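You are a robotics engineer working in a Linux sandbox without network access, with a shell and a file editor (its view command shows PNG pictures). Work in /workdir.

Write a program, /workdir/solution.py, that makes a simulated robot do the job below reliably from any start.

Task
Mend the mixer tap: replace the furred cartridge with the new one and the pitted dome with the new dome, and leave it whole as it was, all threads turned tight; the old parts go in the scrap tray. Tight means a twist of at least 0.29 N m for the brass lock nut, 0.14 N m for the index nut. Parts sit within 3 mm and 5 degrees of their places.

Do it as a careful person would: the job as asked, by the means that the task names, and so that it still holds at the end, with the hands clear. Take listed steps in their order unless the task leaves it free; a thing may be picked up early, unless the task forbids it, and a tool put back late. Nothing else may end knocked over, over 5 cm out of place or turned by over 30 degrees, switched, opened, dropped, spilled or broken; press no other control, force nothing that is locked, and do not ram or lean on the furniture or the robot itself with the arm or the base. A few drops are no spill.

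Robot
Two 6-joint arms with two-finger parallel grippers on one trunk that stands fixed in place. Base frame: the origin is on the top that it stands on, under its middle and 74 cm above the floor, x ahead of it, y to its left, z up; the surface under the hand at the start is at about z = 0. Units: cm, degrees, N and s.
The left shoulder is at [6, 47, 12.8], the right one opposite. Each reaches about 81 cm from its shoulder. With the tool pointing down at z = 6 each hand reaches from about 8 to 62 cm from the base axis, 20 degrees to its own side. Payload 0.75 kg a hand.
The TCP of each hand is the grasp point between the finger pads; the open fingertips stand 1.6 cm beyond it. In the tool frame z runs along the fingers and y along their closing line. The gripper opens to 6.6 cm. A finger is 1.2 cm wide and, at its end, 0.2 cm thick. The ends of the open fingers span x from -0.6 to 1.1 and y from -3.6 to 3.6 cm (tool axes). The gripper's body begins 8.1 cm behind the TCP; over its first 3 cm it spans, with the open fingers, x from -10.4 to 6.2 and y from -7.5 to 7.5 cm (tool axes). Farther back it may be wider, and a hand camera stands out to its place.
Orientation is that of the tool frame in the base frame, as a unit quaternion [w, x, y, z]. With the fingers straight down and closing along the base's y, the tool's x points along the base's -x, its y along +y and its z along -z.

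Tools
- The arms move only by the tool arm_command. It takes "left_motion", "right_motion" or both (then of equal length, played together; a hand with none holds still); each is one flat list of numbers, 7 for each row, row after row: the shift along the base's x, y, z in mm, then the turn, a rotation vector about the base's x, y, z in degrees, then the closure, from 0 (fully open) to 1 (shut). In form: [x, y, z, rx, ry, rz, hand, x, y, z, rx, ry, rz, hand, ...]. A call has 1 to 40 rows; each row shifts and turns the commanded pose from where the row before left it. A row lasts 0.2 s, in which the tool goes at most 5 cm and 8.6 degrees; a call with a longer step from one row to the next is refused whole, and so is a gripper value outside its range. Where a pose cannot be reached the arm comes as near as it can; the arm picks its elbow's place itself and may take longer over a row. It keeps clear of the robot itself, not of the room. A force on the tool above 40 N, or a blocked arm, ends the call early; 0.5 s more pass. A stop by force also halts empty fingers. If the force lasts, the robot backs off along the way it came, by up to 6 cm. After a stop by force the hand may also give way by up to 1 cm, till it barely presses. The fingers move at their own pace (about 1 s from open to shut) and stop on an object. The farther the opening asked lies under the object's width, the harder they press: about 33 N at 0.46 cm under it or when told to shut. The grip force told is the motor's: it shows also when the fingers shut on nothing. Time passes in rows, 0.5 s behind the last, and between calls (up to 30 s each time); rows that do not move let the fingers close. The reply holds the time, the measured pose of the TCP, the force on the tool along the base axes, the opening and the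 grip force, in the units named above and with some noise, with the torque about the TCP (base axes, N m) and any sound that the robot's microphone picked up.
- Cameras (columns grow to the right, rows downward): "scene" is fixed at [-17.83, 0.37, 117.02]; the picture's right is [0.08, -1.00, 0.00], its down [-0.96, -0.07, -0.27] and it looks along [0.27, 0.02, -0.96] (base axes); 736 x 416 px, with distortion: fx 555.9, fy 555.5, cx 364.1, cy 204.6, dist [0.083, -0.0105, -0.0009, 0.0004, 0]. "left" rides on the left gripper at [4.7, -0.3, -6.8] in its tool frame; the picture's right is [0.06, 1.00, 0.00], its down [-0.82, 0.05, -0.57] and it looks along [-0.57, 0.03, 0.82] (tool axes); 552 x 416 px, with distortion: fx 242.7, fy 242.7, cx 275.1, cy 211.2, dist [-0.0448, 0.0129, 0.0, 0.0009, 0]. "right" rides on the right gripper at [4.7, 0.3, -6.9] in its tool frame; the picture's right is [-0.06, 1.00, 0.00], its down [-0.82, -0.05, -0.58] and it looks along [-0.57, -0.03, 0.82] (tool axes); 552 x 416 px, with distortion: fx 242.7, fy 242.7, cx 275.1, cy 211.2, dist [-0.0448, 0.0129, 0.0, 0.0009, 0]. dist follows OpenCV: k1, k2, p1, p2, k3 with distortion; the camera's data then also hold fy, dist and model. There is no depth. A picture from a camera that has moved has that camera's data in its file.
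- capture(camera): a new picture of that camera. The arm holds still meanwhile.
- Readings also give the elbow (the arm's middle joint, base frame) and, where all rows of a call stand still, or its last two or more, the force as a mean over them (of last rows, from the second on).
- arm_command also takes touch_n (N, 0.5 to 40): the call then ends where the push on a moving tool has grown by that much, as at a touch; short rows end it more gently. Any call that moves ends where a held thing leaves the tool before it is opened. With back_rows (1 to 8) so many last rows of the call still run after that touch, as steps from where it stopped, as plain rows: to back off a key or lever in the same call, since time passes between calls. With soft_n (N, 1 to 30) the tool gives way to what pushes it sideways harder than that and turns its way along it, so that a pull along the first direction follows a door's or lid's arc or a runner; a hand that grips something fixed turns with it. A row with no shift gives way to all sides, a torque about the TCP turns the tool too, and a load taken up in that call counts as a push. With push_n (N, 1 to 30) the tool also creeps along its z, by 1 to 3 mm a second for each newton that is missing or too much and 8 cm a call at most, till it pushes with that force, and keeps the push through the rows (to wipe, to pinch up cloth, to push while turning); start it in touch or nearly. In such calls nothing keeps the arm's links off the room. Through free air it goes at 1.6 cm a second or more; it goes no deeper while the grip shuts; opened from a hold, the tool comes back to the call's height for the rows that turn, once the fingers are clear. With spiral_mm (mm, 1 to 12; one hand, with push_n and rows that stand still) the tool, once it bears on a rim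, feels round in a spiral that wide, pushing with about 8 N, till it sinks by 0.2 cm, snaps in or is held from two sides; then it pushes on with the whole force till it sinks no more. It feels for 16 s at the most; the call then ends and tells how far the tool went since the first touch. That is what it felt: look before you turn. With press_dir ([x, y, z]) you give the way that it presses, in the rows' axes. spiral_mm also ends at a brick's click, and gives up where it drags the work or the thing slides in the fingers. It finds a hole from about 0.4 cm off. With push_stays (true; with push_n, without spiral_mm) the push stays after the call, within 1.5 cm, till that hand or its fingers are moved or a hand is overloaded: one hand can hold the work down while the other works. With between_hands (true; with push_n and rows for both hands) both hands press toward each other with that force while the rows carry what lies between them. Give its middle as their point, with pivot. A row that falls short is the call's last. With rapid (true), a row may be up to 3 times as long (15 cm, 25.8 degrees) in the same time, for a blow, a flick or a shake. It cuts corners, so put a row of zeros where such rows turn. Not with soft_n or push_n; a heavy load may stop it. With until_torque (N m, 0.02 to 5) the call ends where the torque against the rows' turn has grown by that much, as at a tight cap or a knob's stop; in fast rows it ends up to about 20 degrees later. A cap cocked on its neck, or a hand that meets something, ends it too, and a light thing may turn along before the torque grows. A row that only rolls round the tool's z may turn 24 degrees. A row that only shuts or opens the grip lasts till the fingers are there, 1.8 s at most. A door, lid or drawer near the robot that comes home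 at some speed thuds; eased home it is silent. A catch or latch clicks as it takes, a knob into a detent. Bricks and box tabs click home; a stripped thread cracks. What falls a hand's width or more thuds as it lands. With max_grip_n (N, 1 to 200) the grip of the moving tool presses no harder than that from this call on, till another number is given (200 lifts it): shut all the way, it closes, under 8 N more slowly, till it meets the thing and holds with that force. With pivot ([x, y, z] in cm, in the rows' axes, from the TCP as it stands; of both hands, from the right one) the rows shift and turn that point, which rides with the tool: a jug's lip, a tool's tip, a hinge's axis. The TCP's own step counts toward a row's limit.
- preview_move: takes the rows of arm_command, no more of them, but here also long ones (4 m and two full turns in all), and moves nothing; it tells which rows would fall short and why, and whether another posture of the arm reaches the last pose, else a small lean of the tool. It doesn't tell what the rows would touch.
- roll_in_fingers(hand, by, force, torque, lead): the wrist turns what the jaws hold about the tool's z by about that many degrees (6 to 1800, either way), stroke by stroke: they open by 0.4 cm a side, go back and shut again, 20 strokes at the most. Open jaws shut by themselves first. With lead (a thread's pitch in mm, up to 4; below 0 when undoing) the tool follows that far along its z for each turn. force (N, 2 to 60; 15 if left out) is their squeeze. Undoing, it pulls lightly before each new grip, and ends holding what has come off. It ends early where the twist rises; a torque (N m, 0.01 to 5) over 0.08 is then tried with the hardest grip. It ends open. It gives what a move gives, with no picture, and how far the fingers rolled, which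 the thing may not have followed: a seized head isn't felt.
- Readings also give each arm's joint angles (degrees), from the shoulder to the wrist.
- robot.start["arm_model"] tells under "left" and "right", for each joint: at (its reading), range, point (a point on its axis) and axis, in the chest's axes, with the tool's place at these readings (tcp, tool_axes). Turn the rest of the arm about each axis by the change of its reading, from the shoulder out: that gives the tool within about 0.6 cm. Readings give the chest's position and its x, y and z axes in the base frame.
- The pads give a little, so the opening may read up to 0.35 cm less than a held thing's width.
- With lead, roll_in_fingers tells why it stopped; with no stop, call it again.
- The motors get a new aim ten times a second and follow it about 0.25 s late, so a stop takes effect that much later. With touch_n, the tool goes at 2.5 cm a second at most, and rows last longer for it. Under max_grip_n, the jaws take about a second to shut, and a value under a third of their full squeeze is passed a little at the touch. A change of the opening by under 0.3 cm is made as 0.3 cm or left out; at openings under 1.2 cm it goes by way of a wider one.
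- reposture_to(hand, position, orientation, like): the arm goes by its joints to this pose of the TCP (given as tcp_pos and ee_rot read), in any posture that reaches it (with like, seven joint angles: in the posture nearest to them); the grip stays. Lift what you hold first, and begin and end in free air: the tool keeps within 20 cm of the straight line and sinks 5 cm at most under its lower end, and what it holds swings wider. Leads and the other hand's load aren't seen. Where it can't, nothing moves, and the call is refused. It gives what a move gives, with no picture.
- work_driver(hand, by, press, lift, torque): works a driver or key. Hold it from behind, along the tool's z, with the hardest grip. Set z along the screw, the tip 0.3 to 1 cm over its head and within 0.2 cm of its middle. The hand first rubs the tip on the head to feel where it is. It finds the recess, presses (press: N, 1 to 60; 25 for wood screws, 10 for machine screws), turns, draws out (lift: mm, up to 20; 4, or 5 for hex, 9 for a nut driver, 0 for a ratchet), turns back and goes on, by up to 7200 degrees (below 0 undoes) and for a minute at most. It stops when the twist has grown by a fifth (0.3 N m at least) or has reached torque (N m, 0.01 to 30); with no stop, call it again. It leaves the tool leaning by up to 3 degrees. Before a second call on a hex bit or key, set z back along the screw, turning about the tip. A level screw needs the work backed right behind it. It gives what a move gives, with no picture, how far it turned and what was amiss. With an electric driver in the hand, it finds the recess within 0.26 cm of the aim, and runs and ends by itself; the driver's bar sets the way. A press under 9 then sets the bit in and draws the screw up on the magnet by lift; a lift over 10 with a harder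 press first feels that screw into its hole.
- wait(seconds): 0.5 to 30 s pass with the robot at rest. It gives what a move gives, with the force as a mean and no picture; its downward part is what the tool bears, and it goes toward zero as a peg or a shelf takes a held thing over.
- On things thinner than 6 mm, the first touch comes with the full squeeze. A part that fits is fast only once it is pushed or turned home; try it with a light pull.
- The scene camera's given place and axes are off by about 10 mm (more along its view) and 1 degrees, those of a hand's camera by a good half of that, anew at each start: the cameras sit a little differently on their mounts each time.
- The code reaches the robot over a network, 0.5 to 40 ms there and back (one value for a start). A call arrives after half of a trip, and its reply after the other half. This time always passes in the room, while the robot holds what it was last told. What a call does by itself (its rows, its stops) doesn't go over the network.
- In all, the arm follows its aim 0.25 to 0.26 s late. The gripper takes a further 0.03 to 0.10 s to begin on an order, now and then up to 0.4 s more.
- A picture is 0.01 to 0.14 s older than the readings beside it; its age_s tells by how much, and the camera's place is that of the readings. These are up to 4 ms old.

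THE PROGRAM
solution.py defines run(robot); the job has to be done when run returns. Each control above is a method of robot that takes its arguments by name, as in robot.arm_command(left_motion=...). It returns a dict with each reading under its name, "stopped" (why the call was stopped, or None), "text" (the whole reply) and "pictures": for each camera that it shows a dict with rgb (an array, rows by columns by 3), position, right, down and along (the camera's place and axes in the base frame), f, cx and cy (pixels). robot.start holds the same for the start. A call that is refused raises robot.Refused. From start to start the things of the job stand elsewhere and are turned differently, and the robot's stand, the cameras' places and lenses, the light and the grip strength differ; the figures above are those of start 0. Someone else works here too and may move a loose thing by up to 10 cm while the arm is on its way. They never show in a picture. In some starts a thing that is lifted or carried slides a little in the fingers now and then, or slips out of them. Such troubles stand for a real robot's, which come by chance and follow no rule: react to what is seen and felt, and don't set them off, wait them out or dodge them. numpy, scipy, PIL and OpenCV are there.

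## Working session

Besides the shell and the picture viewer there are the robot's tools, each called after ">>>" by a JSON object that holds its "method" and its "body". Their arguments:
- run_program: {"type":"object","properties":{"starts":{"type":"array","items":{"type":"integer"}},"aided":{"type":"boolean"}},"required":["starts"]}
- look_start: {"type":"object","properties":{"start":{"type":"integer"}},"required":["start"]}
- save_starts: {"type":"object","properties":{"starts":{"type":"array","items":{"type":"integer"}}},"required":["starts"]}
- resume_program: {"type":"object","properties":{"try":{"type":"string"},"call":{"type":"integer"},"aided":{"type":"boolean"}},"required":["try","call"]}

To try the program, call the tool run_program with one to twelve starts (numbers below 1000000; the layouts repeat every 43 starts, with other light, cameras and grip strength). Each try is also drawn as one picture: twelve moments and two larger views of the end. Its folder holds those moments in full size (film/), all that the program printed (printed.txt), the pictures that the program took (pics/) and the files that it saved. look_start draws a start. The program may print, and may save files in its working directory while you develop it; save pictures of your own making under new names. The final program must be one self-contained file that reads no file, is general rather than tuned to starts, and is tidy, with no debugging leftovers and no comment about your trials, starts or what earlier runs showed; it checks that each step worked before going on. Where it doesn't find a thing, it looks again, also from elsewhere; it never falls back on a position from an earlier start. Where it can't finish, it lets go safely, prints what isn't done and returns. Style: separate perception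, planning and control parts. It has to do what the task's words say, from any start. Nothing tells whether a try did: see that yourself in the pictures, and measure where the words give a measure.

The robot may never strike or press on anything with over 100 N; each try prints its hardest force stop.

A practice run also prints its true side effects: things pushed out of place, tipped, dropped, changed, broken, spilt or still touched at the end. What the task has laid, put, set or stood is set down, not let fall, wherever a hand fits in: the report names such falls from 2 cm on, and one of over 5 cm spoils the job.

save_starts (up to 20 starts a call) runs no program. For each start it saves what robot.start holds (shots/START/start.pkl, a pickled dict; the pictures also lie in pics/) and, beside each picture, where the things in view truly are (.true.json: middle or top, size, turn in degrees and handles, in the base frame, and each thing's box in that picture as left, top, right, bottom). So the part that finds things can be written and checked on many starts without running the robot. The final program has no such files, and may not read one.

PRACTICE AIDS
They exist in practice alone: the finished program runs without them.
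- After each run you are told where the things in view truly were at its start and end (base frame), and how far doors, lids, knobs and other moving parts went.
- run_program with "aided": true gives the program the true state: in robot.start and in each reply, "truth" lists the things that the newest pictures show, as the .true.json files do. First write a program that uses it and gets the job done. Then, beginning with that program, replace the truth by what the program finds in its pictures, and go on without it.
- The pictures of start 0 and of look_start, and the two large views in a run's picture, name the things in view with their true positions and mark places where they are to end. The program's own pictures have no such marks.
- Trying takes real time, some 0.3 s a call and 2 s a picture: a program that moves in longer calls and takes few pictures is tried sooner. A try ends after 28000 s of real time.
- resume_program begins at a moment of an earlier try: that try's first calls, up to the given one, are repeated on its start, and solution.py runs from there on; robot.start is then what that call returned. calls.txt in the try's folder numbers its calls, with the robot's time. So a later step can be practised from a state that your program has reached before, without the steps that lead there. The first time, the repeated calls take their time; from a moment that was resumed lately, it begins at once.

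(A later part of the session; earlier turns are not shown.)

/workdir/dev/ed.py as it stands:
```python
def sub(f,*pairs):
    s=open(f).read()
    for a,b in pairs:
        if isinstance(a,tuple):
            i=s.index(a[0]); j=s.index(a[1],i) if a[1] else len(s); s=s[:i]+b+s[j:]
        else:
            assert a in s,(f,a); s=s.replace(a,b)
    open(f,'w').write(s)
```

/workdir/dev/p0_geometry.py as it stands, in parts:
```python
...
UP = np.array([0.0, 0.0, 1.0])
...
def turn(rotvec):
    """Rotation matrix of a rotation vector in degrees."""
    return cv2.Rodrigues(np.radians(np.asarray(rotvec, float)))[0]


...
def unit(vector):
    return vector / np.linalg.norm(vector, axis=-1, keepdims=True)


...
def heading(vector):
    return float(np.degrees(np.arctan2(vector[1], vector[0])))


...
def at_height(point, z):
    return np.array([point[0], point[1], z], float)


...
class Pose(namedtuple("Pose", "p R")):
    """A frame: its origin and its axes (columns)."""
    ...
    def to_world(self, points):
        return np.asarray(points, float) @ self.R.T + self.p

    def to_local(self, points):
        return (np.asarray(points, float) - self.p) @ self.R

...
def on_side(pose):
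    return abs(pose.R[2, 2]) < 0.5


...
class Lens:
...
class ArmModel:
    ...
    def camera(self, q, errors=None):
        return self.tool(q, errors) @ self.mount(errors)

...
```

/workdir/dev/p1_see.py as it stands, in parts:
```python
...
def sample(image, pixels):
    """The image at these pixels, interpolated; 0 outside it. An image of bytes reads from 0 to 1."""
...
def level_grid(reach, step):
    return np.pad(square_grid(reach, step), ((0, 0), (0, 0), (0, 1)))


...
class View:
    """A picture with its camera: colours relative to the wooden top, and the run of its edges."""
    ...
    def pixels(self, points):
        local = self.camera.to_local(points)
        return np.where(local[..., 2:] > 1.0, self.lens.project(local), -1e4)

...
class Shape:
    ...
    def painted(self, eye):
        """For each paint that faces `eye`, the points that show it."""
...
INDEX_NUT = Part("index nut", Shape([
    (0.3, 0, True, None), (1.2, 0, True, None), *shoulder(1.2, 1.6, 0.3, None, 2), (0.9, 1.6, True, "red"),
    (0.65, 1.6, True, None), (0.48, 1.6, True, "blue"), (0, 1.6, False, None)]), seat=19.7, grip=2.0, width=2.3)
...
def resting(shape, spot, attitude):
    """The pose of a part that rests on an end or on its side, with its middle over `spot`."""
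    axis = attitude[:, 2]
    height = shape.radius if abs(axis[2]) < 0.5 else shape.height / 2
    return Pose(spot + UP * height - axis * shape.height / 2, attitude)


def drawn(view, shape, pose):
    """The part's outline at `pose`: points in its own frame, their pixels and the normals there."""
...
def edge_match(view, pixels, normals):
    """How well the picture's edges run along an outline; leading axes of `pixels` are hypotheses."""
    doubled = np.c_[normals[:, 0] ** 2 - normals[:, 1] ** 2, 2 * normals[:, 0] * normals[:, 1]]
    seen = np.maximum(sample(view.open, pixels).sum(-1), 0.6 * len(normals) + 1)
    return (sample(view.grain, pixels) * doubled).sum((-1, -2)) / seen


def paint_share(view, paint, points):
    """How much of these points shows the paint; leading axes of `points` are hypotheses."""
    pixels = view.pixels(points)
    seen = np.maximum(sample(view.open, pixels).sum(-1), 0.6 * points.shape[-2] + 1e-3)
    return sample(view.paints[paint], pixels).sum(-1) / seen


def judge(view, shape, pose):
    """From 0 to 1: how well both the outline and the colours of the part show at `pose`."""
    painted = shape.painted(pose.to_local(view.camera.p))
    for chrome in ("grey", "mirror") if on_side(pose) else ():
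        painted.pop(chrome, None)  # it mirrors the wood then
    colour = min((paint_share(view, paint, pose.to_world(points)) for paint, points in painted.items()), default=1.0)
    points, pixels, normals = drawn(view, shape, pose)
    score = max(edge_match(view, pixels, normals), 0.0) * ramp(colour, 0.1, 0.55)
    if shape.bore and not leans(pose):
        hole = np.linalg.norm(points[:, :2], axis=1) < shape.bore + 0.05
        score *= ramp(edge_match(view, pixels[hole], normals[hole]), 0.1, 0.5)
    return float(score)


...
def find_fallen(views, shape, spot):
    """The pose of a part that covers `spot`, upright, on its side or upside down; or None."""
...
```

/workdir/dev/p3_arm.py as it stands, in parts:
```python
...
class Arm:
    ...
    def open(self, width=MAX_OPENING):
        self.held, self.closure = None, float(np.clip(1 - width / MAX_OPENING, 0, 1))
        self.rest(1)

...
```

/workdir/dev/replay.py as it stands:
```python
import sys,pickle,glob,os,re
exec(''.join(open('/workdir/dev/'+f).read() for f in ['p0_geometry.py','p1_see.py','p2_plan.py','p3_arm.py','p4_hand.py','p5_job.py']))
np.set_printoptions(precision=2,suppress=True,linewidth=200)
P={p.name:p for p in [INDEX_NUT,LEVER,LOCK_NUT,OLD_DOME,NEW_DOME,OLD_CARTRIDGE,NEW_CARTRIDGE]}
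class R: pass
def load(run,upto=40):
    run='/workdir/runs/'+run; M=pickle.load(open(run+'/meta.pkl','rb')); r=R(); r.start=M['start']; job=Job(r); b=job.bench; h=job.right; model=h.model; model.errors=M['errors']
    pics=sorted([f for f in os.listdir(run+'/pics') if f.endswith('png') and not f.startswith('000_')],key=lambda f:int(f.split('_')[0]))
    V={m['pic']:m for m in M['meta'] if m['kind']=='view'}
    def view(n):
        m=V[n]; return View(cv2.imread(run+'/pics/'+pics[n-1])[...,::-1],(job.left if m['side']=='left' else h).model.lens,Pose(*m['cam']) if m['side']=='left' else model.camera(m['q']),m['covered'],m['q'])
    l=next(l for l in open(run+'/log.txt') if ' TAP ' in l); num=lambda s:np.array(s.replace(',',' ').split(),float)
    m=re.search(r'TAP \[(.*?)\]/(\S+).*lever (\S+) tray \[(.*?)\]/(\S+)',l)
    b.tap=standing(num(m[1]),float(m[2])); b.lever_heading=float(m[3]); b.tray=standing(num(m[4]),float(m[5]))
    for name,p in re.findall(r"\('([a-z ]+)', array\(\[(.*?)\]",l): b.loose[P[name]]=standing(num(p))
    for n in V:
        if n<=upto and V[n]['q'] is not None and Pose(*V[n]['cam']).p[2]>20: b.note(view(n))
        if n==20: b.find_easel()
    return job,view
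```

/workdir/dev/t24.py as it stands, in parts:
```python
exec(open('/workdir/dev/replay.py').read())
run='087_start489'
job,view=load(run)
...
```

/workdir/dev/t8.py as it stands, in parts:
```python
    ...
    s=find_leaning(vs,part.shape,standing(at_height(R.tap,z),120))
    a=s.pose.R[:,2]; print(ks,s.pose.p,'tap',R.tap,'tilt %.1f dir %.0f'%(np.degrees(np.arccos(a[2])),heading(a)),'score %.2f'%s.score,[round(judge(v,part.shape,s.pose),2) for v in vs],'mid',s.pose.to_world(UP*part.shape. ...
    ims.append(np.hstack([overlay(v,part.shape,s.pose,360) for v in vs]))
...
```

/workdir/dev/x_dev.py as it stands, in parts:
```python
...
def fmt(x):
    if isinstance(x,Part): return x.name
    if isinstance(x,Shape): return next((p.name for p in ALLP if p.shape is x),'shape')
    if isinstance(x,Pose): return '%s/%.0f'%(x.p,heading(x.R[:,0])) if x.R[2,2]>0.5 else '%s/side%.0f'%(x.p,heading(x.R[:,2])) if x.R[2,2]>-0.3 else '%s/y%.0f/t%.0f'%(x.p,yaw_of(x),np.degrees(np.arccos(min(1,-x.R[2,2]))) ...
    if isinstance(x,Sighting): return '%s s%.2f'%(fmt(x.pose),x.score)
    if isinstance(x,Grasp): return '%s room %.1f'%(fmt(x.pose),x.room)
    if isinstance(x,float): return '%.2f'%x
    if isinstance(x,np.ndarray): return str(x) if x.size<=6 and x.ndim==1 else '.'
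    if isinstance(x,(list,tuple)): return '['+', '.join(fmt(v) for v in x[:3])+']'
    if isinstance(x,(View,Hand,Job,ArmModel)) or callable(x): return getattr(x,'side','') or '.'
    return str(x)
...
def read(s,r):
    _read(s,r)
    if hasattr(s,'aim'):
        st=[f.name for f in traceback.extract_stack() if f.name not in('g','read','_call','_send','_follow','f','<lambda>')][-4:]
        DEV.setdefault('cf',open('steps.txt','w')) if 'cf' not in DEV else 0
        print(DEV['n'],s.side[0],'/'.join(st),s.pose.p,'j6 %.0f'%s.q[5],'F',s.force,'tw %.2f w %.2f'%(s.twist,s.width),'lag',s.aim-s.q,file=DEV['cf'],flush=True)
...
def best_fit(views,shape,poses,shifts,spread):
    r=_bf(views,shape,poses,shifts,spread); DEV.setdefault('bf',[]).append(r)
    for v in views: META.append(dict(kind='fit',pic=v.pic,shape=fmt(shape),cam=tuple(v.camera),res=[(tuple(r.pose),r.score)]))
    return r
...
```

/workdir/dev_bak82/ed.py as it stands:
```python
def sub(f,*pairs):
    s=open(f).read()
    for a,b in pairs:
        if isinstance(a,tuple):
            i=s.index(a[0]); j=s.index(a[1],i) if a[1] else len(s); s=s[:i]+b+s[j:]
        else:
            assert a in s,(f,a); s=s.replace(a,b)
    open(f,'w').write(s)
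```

View /workdir/dev/view/nut489.png

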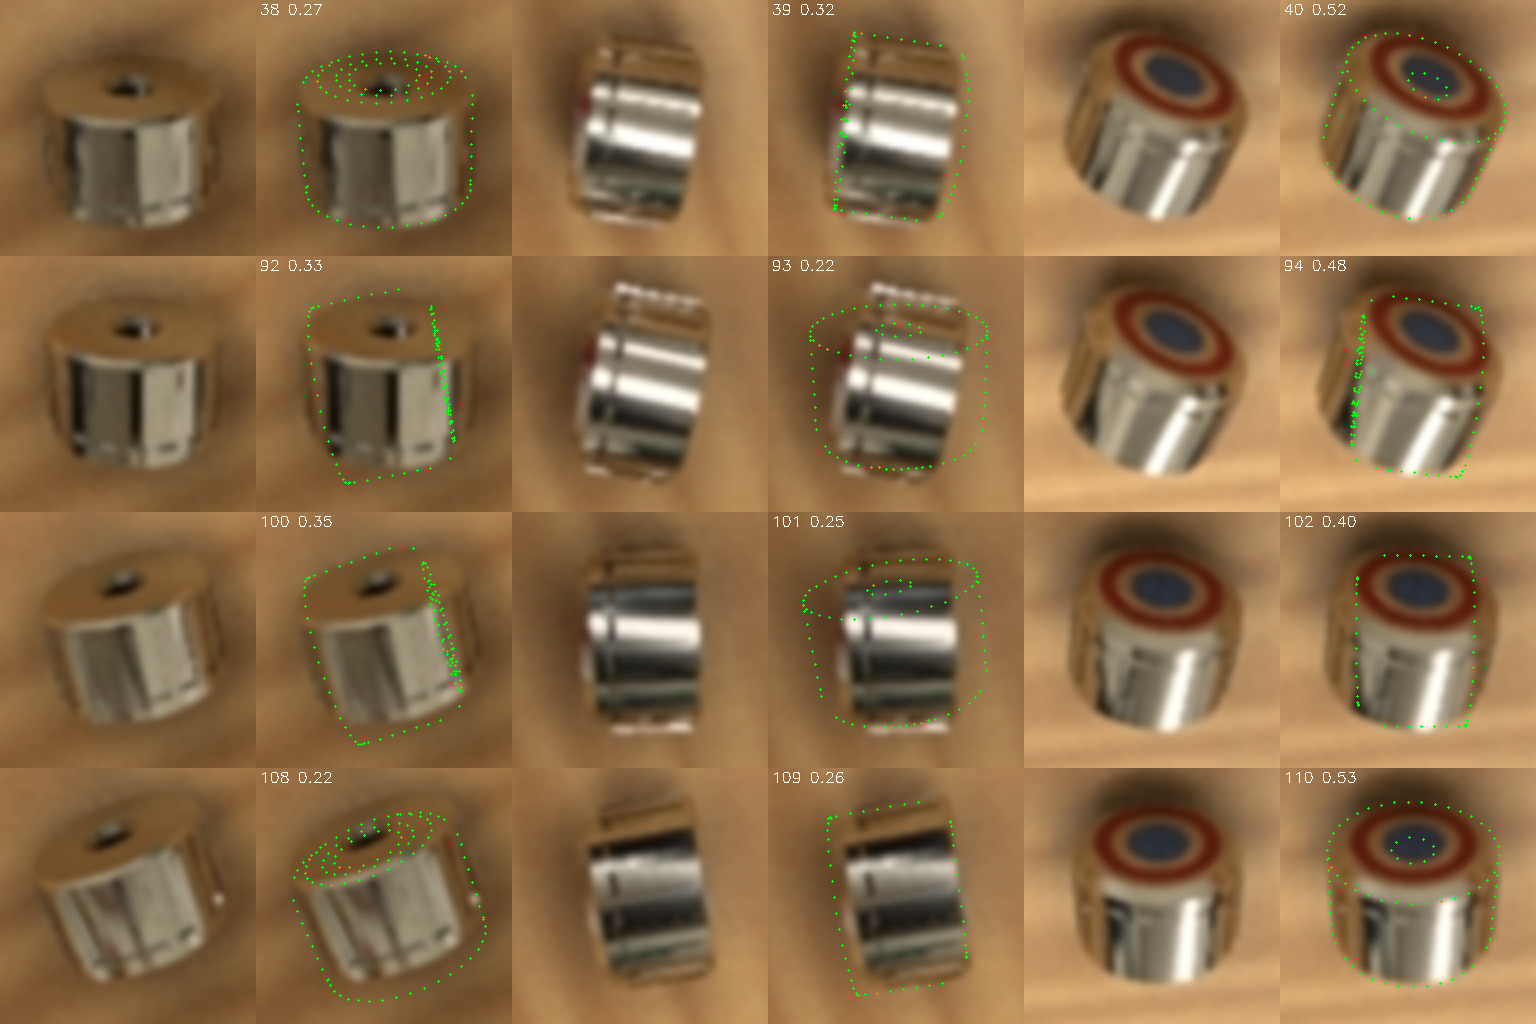

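```bash
cd /workdir/dev && cat > t25.py <<'EOF'
exec(open('/workdir/dev/replay.py').read())
run='087_start489'
job,view=load(run)
M=pickle.load(open('/workdir/runs/'+run+'/meta.pkl','rb')); S=INDEX_NUT.shape
for pics in ([38,39,40],[92,93,94],[100,101,102],[108,109,110]):
    m=next(m for m in M['meta'] if m['kind']=='fallen' and m['pics']==pics); mid=Pose(*m['res'][0][0]).to_world(UP*.8); views=[view(n) for n in pics]
    out=[]
    for yaw in range(20,120,10):
        pose=resting(S,at_height(mid,0),turn(UP*yaw)@turn([90,0,0]))
        s=best_fit(views,S,[pose],level_grid(0.8,0.1).reshape(-1,3),[.5,.5,.2,0,0,5])
        e=[edge_match(v,*drawn(v,S,s.pose)[1:]) for v in views]
        out.append((np.mean(e),s,e))
    _,s,e=max(out,key=lambda o:o[0])
    print(pics,'side %.0f'%heading(s.pose.R[:,2]),s.pose.to_world(UP*.8),'score %.2f'%s.score,'edges',np.array(e))
    for v in views:
        print('   ',{p:(round(float(paint_share(v,p,s.pose.to_world(pts))),2),round(float(sample(v.blueness,v.pixels(s.pose.to_world(pts))).mean()),2)) for p,pts in S.painted(s.pose.to_local(v.camera.p)).items()},'facing %.2f'%(unit(v.camera.p-s.pose.to_world(UP*1.6))@s.pose.R[:,2]))
EOF
python3 t25.py; grep -l "find_fallen" ../runs/0[4-8]*/log.txt | wc -l
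```

```text
[38, 39, 40] side -29 [ 13.18 -22.84   1.09] score 0.30 edges [0.43 0.47 0.79]
    {} facing -0.46
    {} facing 0.03
    {'red': (0.59, -0.74), 'blue': (0.0, 0.59)} facing 0.51
[92, 93, 94] side -30 [ 12.44 -23.95   1.11] score 0.30 edges [0.45 0.45 0.77]
    {} facing -0.45
    {} facing 0.02
    {'red': (0.6, -0.73), 'blue': (0.0, 0.61)} facing 0.51
[100, 101, 102] side -17 [ 12.37 -24.15   1.14] score 0.29 edges [0.48 0.38 0.78]
    {} facing -0.44
    {} facing -0.06
    {'red': (0.82, -0.8), 'blue': (0.1, 0.68)} facing 0.56
[108, 109, 110] side -11 [ 12.35 -24.27   1.1 ] score 0.30 edges [0.44 0.42 0.79]
    {} facing -0.45
    {} facing -0.09
    {'red': (0.84, -0.81), 'blue': (0.12, 0.68)} facing 0.56
120
```

```bash
cd /workdir/dev && cat > e59.py <<'EOF'
from ed import sub
sub('p1_see.py',
('''    painted = shape.painted(pose.to_local(view.camera.p))
    for chrome in ("grey", "mirror") if on_side(pose) else ():
        painted.pop(chrome, None)  # it mirrors the wood then
    colour = min((paint_share(view, paint, pose.to_world(points)) for paint, points in painted.items()), default=1.0)
''','''    painted = shape.painted(pose.to_local(view.camera.p))
    shares = {paint: paint_share(view, paint, pose.to_world(points)) for paint, points in painted.items()}
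    if on_side(pose):  # its face mirrors the wood then, and only a strong colour still shows
        colour = max((shares[paint] for paint in shares.keys() - {"grey", "mirror"}), default=1.0)
    else:
        colour = min(shares.values(), default=1.0)
'''))
EOF
python3 e59.py; nproc; cat > t26.py <<'EOF'
exec(open('/workdir/dev/replay.py').read())
from multiprocessing import Pool
cv2.setNumThreads(1)
def cases(run):
    try: M=pickle.load(open(run+'/meta.pkl','rb'))
    except Exception: return []
    pics=sorted([f for f in os.listdir(run+'/pics') if f.endswith('png') and not f.startswith('000_')],key=lambda f:int(f.split('_')[0])) if os.path.isdir(run+'/pics') else []
    V={m['pic']:m for m in M['meta'] if m['kind']=='view'}; out=[]; seen=set(); spots=[]
    for m in M['meta']:
        if m['kind']!='fallen' or 'pics' not in m or tuple(m['pics']) in seen or max(m['pics'])>len(pics): continue
        seen.add(tuple(m['pics'])); part=P[m['shape']]
        T=[t for n in m['pics'] for t in V[n]['truth'] or [] if part.name in t['name'] and 'centre' in t]
        there=T and np.linalg.norm(np.array(T[-1]['centre'][:2])-m['spot'][:2])<5
        key=(part.name,*np.round(m['spot'][:2]/1.5),T[-1]['tilt'] if there else None)
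        if key in spots: continue
        spots.append(key)
        if part is INDEX_NUT or (there and 60<T[-1]['tilt']<120):
            out.append((run,part.name,[(run+'/pics/'+pics[n-1],{k:V[n][k] for k in('lens','cam','covered')}) for n in m['pics']],m['spot'],m['res'][0],T[-1]['tilt'] if there else ('no' if V[m['pics'][0]]['truth'] else '?'),m['pics']))
    return out
def mk(f,m):
    L=Lens.__new__(Lens); L.__dict__=m['lens']; return View(cv2.imread(f)[...,::-1],L,Pose(*m['cam']),m['covered'])
def one(c):
    run,name,vs,spot,res,tilt,pics=c; views=[mk(*v) for v in vs]; S=P[name].shape; r=find_fallen(views,S,spot); old=Pose(*res[0])
    d=lambda p:'up' if p.R[2,2]>.5 else 'over' if p.R[2,2]<-.5 else 'side%.0f'%heading(p.R[:,2])
    s='%s %-16s %s true %s old %s %.2f new %s'%(run[-12:],name,pics[0],tilt,d(old),res[1],r and '%s %.2f'%(d(r),np.mean([judge(v,S,r) for v in views])))
    if r and on_side(r):
        s+=' edges %.2f'%np.mean([edge_match(v,*drawn(v,S,r)[1:]) for v in views])
        f=resting(S,at_height(r.to_world(UP*S.height/2),spot[2]),turn(UP*180)@r.R); f=best_fit(views,S,[f],level_grid(.6,.2).reshape(-1,3),[.5,.5,.2,0,0,5])
        s+=' flipped %.2f edges %.2f'%(f.score,np.mean([edge_match(v,*drawn(v,S,f.pose)[1:]) for v in views]))
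    return s
C=[c for run in sorted(glob.glob('/workdir/runs/0[4-8]*_start*')) for c in cases(run)]; C.sort(key=lambda c:(c[1],str(c[5]))); print(len(C),flush=True)
with Pool(min(8,os.cpu_count())) as p:
    for s in p.imap(one,C): print(s,flush=True)
EOF
OMP_NUM_THREADS=1 OPENBLAS_NUM_THREADS=1 timeout 560 python3 t26.py > t26.out 2>&1; wc -l t26.out; grep -v "true no.*new None" t26.out | cut -c1-150 | head -n 190
```

```text
2
132 t26.out
131
082_start406 furred cartridge 115 true 90 old side8 0.39 new side8 0.39 edges 0.55 flipped 0.00 edges 0.03
083_start403 furred cartridge 178 true 90 old side139 0.41 new side139 0.41 edges 0.41 flipped 0.00 edges 0.07
083_start403 furred cartridge 205 true 90 old side-91 0.42 new side-91 0.42 edges 0.42 flipped 0.07 edges 0.15
083_start403 furred cartridge 214 true 90 old side-104 0.42 new side-104 0.42 edges 0.42 flipped 0.01 edges 0.06
083_start406 furred cartridge 73 true 90 old up 0.43 new up 0.43
083_start406 furred cartridge 172 true 90 old side180 0.42 new side180 0.42 edges 0.42 flipped 0.01 edges 0.02
083_start406 furred cartridge 361 true 90 old side-162 0.43 new side-162 0.43 edges 0.43 flipped 0.00 edges 0.03
083_start407 furred cartridge 89 true 90 old side-61 0.40 new side-61 0.40 edges 0.40 flipped 0.04 edges 0.08
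083_start407 furred cartridge 104 true 90 old side-164 0.36 new side-164 0.36 edges 0.39 flipped 0.02 edges 0.02
083_start408 furred cartridge 340 true 90 old side117 0.47 new side117 0.47 edges 0.47 flipped 0.00 edges 0.05
083_start413 furred cartridge 133 true 90 old side82 0.42 new side82 0.42 edges 0.42 flipped 0.00 edges 0.06
083_start413 furred cartridge 148 true 90 old side-0 0.44 new side-0 0.44 edges 0.44 flipped 0.00 edges 0.02
084_start417 furred cartridge 54 true 90 old side-27 0.48 new side-27 0.48 edges 0.48 flipped 0.00 edges 0.05
084_start422 furred cartridge 56 true 90 old side177 0.38 new side177 0.38 edges 0.38 flipped 0.00 edges -0.01
053_start249 index nut        27 true 0 old up 0.72 new up 0.72
065_start325 index nut        35 true 0 old up 0.64 new up 0.64
065_start403 index nut        26 true 0 old up 0.44 new up 0.44
078_start441 index nut        34 true 0 old up 0.60 new up 0.60
078_start445 index nut        40 true 0 old up 0.38 new up 0.38
078_start445 index nut        64 true 0 old side-108 0.10 new None
082_start405 index nut        27 true 0 old up 0.71 new up 0.71
082_start405 index nut        36 true 0 old up 0.68 new up 0.68
082_start406 index nut        221 true 0 old side67 0.29 new None
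082_start407 index nut        55 true 0 old up 0.68 new up 0.68
082_start409 index nut        47 true 0 old up 0.70 new up 0.70
083_start400 index nut        28 true 0 old up 0.70 new up 0.70
083_start403 index nut        262 true 0 old up 0.71 new up 0.71
083_start405 index nut        28 true 0 old up 0.71 new up 0.71
083_start413 index nut        28 true 0 old up 0.65 new up 0.65
084_start416 index nut        26 true 0 old up 0.76 new up 0.76
084_start420 index nut        29 true 0 old up 0.71 new up 0.71
084_start420 index nut        37 true 0 old up 0.71 new up 0.71
082_start409 index nut        26 true 180 old over 0.53 new over 0.53
083_start409 index nut        34 true 180 old over 0.31 new over 0.31
084_start415 index nut        141 true 180 old over 0.57 new over 0.57
065_start325 index nut        26 true 90 old side-69 0.46 new side-69 0.46 edges 0.46 flipped 0.31 edges 0.31
082_start400 index nut        26 true 90 old side-95 0.51 new side-95 0.51 edges 0.51 flipped 0.27 edges 0.27
082_start409 index nut        35 true 90 old side-152 0.50 new side-152 0.50 edges 0.50 flipped 0.37 edges 0.37
084_start415 index nut        156 true 90 old side179 0.51 new side179 0.51 edges 0.51 flipped 0.24 edges 0.36
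084_start419 index nut        27 true 90 old side65 0.44 new side65 0.44 edges 0.44 flipped 0.20 edges 0.29
087_start480 index nut        87 true ? old over 0.63 new over 0.63
087_start480 index nut        96 true ? old side-179 0.56 new side-179 0.56 edges 0.56 flipped 0.31 edges 0.43
087_start484 index nut        27 true ? old side163 0.17 new None
087_start484 index nut        33 true ? old side-94 0.24 new None
087_start484 index nut        36 true ? old side47 0.11 new None
087_start484 index nut        45 true ? old side171 0.13 new None
087_start484 index nut        51 true ? old side-10 0.26 new side-99 0.31 edges 0.31 flipped 0.37 edges 0.37
087_start484 index nut        54 true ? old side-160 0.39 new side-160 0.39 edges 0.39 flipped 0.14 edges 0.28
087_start484 index nut        57 true ? old side-101 0.19 new None
087_start484 index nut        65 true ? old side-8 0.17 new None
087_start484 index nut        83 true ? old up 0.42 new up 0.42
087_start489 index nut        29 true ? old over 0.57 new over 0.57
087_start489 index nut        38 true ? old side151 0.37 new side-29 0.56 edges 0.56 flipped 0.34 edges 0.34
087_start489 index nut        73 true ? old over 0.57 new over 0.57
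087_start489 index nut        83 true ? old over 0.58 new over 0.58
087_start489 index nut        92 true ? old side71 0.34 new side-31 0.56 edges 0.56 flipped 0.24 edges 0.24
087_start491 index nut        28 true ? old side163 0.17 new None
087_start491 index nut        34 true ? old side172 0.21 new None
087_start491 index nut        37 true ? old side-23 0.21 new None
087_start491 index nut        43 true ? old side56 0.18 new None
087_start491 index nut        46 true ? old side116 0.16 new None
087_start491 index nut        55 true ? old side151 0.19 new None
087_start491 index nut        61 true ? old side77 0.28 new None
087_start491 index nut        64 true ? old side103 0.31 new side103 0.31 edges 0.31 flipped 0.23 edges 0.23
087_start491 index nut        67 true ? old side74 0.21 new None
087_start491 index nut        72 true ? old side79 0.29 new side79 0.29 edges 0.29 flipped 0.18 edges 0.22
087_start491 index nut        75 true ? old up 0.69 new up 0.69
082_start406 index nut        210 true no old side80 0.33 new side80 0.33 edges 0.33 flipped 0.26 edges 0.26
082_start407 index nut        39 true no old side-178 0.29 new side-178 0.29 edges 0.29 flipped 0.26 edges 0.31
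082_start406 lever            140 true 90 old side79 0.38 new side79 0.38 edges 0.38 flipped 0.20 edges 0.20
053_start239 lock nut         59 true 90 old side-64 0.73 new side-64 0.73 edges 0.73 flipped 0.61 edges 0.61
065_start402 lock nut         85 true 90 old side-120 0.72 new side-120 0.72 edges 0.72 flipped 0.64 edges 0.64
082_start401 lock nut         85 true 90 old side-153 0.62 new side-153 0.62 edges 0.62 flipped 0.56 edges 0.56
082_start405 lock nut         103 true 90 old side85 0.74 new side85 0.74 edges 0.74 flipped 0.65 edges 0.65
082_start408 lock nut         43 true 90 old side-77 0.68 new side-77 0.68 edges 0.68 flipped 0.62 edges 0.62
082_start409 lock nut         165 true 90 old side156 0.67 new side156 0.67 edges 0.67 flipped 0.60 edges 0.60
082_start409 lock nut         174 true 90 old side72 0.66 new side72 0.66 edges 0.66 flipped 0.60 edges 0.60
082_start409 lock nut         183 true 90 old side61 0.71 new side61 0.71 edges 0.71 flipped 0.62 edges 0.62
082_start410 lock nut         105 true 90 old side-151 0.65 new side-151 0.65 edges 0.65 flipped 0.57 edges 0.57
082_start410 lock nut         125 true 90 old side-151 0.65 new side-151 0.65 edges 0.65 flipped 0.57 edges 0.57
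082_start410 lock nut         134 true 90 old side161 0.60 new side161 0.60 edges 0.60 flipped 0.41 edges 0.41
082_start413 lock nut         70 true 90 old side-116 0.62 new side-116 0.62 edges 0.62 flipped 0.58 edges 0.58
083_start401 lock nut         121 true 90 old side28 0.64 new side28 0.64 edges 0.64 flipped 0.61 edges 0.61
083_start403 lock nut         92 true 90 old side-27 0.55 new side-27 0.55 edges 0.55 flipped 0.53 edges 0.53
083_start403 lock nut         109 true 90 old side-23 0.48 new side-23 0.48 edges 0.48 flipped 0.43 edges 0.43
083_start403 lock nut         115 true 90 old side-28 0.58 new side-28 0.58 edges 0.58 flipped 0.52 edges 0.52
083_start403 lock nut         154 true 90 old side30 0.64 new side30 0.64 edges 0.64 flipped 0.54 edges 0.54
083_start413 lock nut         80 true 90 old side-14 0.67 new side-14 0.67 edges 0.67 flipped 0.57 edges 0.57
084_start414 lock nut         65 true 90 old side46 0.63 new side46 0.63 edges 0.63 flipped 0.59 edges 0.59
084_start415 lock nut         63 true 90 old side118 0.63 new side118 0.63 edges 0.63 flipped 0.44 edges 0.69
084_start415 lock nut         72 true 90 old side-165 0.65 new side-165 0.65 edges 0.65 flipped 0.61 edges 0.61
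084_start420 new cartridge    219 true 79 old side71 0.44 new side71 0.44 edges 0.44 flipped 0.05 edges 0.05
084_start420 new cartridge    225 true 79 old side68 0.40 new side68 0.40 edges 0.40 flipped 0.07 edges 0.07
084_start420 new cartridge    378 true 79 old side72 0.42 new side72 0.42 edges 0.42 flipped 0.05 edges 0.05
084_start420 new cartridge    381 true 79 old side70 0.41 new side70 0.41 edges 0.41 flipped 0.05 edges 0.05
084_start420 new cartridge    387 true 79 old side72 0.45 new side72 0.45 edges 0.45 flipped 0.03 edges 0.03
084_start421 new cartridge    77 true 90 old side-174 0.63 new side-174 0.63 edges 0.63 flipped 0.02 edges 0.00
084_start421 new cartridge    336 true 90 old side-106 0.65 new side-106 0.65 edges 0.65 flipped 0.02 edges 0.01
084_start421 new cartridge    345 true 90 old side-105 0.64 new side-105 0.64 edges 0.64 flipped 0.03 edges 0.03
084_start423 new cartridge    77 true 90 old side-70 0.65 new side-70 0.65 edges 0.65 flipped 0.03 edges 0.02
083_start407 new dome         146 true 90 old side90 0.42 new side90 0.42 edges 0.42 flipped 0.30 edges 0.30
065_start360 pitted dome      38 true 90 old side-92 0.59 new side-92 0.59 edges 0.59 flipped 0.42 edges 0.42
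082_start400 pitted dome      51 true 90 old side-156 0.76 new side-156 0.76 edges 0.76 flipped 0.44 edges 0.44
082_start401 pitted dome      50 true 90 old side-131 0.58 new side-131 0.58 edges 0.58 flipped 0.36 edges 0.36
082_start401 pitted dome      65 true 90 old side-108 0.59 new side-108 0.59 edges 0.59 flipped 0.32 edges 0.32
082_start405 pitted dome      67 true 90 old side170 0.70 new side170 0.70 edges 0.70 flipped 0.42 edges 0.42
082_start405 pitted dome      73 true 90 old side170 0.71 new side170 0.71 edges 0.71 flipped 0.42 edges 0.42
082_start405 pitted dome      82 true 90 old side-165 0.68 new side-165 0.68 edges 0.68 flipped 0.37 edges 0.37
082_start406 pitted dome      69 true 90 old side31 0.61 new side31 0.61 edges 0.61 flipped 0.37 edges 0.37
082_start406 pitted dome      78 true 90 old side30 0.63 new side30 0.63 edges 0.63 flipped 0.38 edges 0.38
082_start409 pitted dome      72 true 90 old side-93 0.62 new side-93 0.62 edges 0.62 flipped 0.33 edges 0.33
082_start409 pitted dome      137 true 90 old side16 0.61 new side16 0.61 edges 0.61 flipped 0.37 edges 0.37
082_start409 pitted dome      146 true 90 old side60 0.63 new side60 0.63 edges 0.63 flipped 0.35 edges 0.35
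082_start410 pitted dome      54 true 90 old side47 0.58 new side47 0.58 edges 0.58 flipped 0.33 edges 0.33
083_start400 pitted dome      101 true 90 old side-45 0.70 new side-45 0.70 edges 0.70 flipped 0.38 edges 0.38
083_start406 pitted dome      48 true 90 old side143 0.80 new side143 0.80 edges 0.80 flipped 0.51 edges 0.51
083_start406 pitted dome      319 true 90 old side143 0.77 new side143 0.77 edges 0.77 flipped 0.43 edges 0.43
083_start406 pitted dome      339 true 90 old side60 0.62 new side60 0.62 edges 0.62 flipped 0.35 edges 0.35
084_start410 pitted dome      55 true 90 old side49 0.52 new side49 0.52 edges 0.52 flipped 0.34 edges 0.34
084_start418 pitted dome      54 true 90 old side-14 0.63 new side-14 0.63 edges 0.63 flipped 0.35 edges 0.35
084_start419 pitted dome      174 true 90 old side26 0.65 new side26 0.65 edges 0.65 flipped 0.52 edges 0.52
084_start419 pitted dome      477 true 90 old side26 0.66 new side26 0.66 edges 0.66 flipped 0.52 edges 0.52
084_start424 pitted dome      118 true 90 old side107 0.66 new side107 0.66 edges 0.66 flipped 0.37 edges 0.37
```

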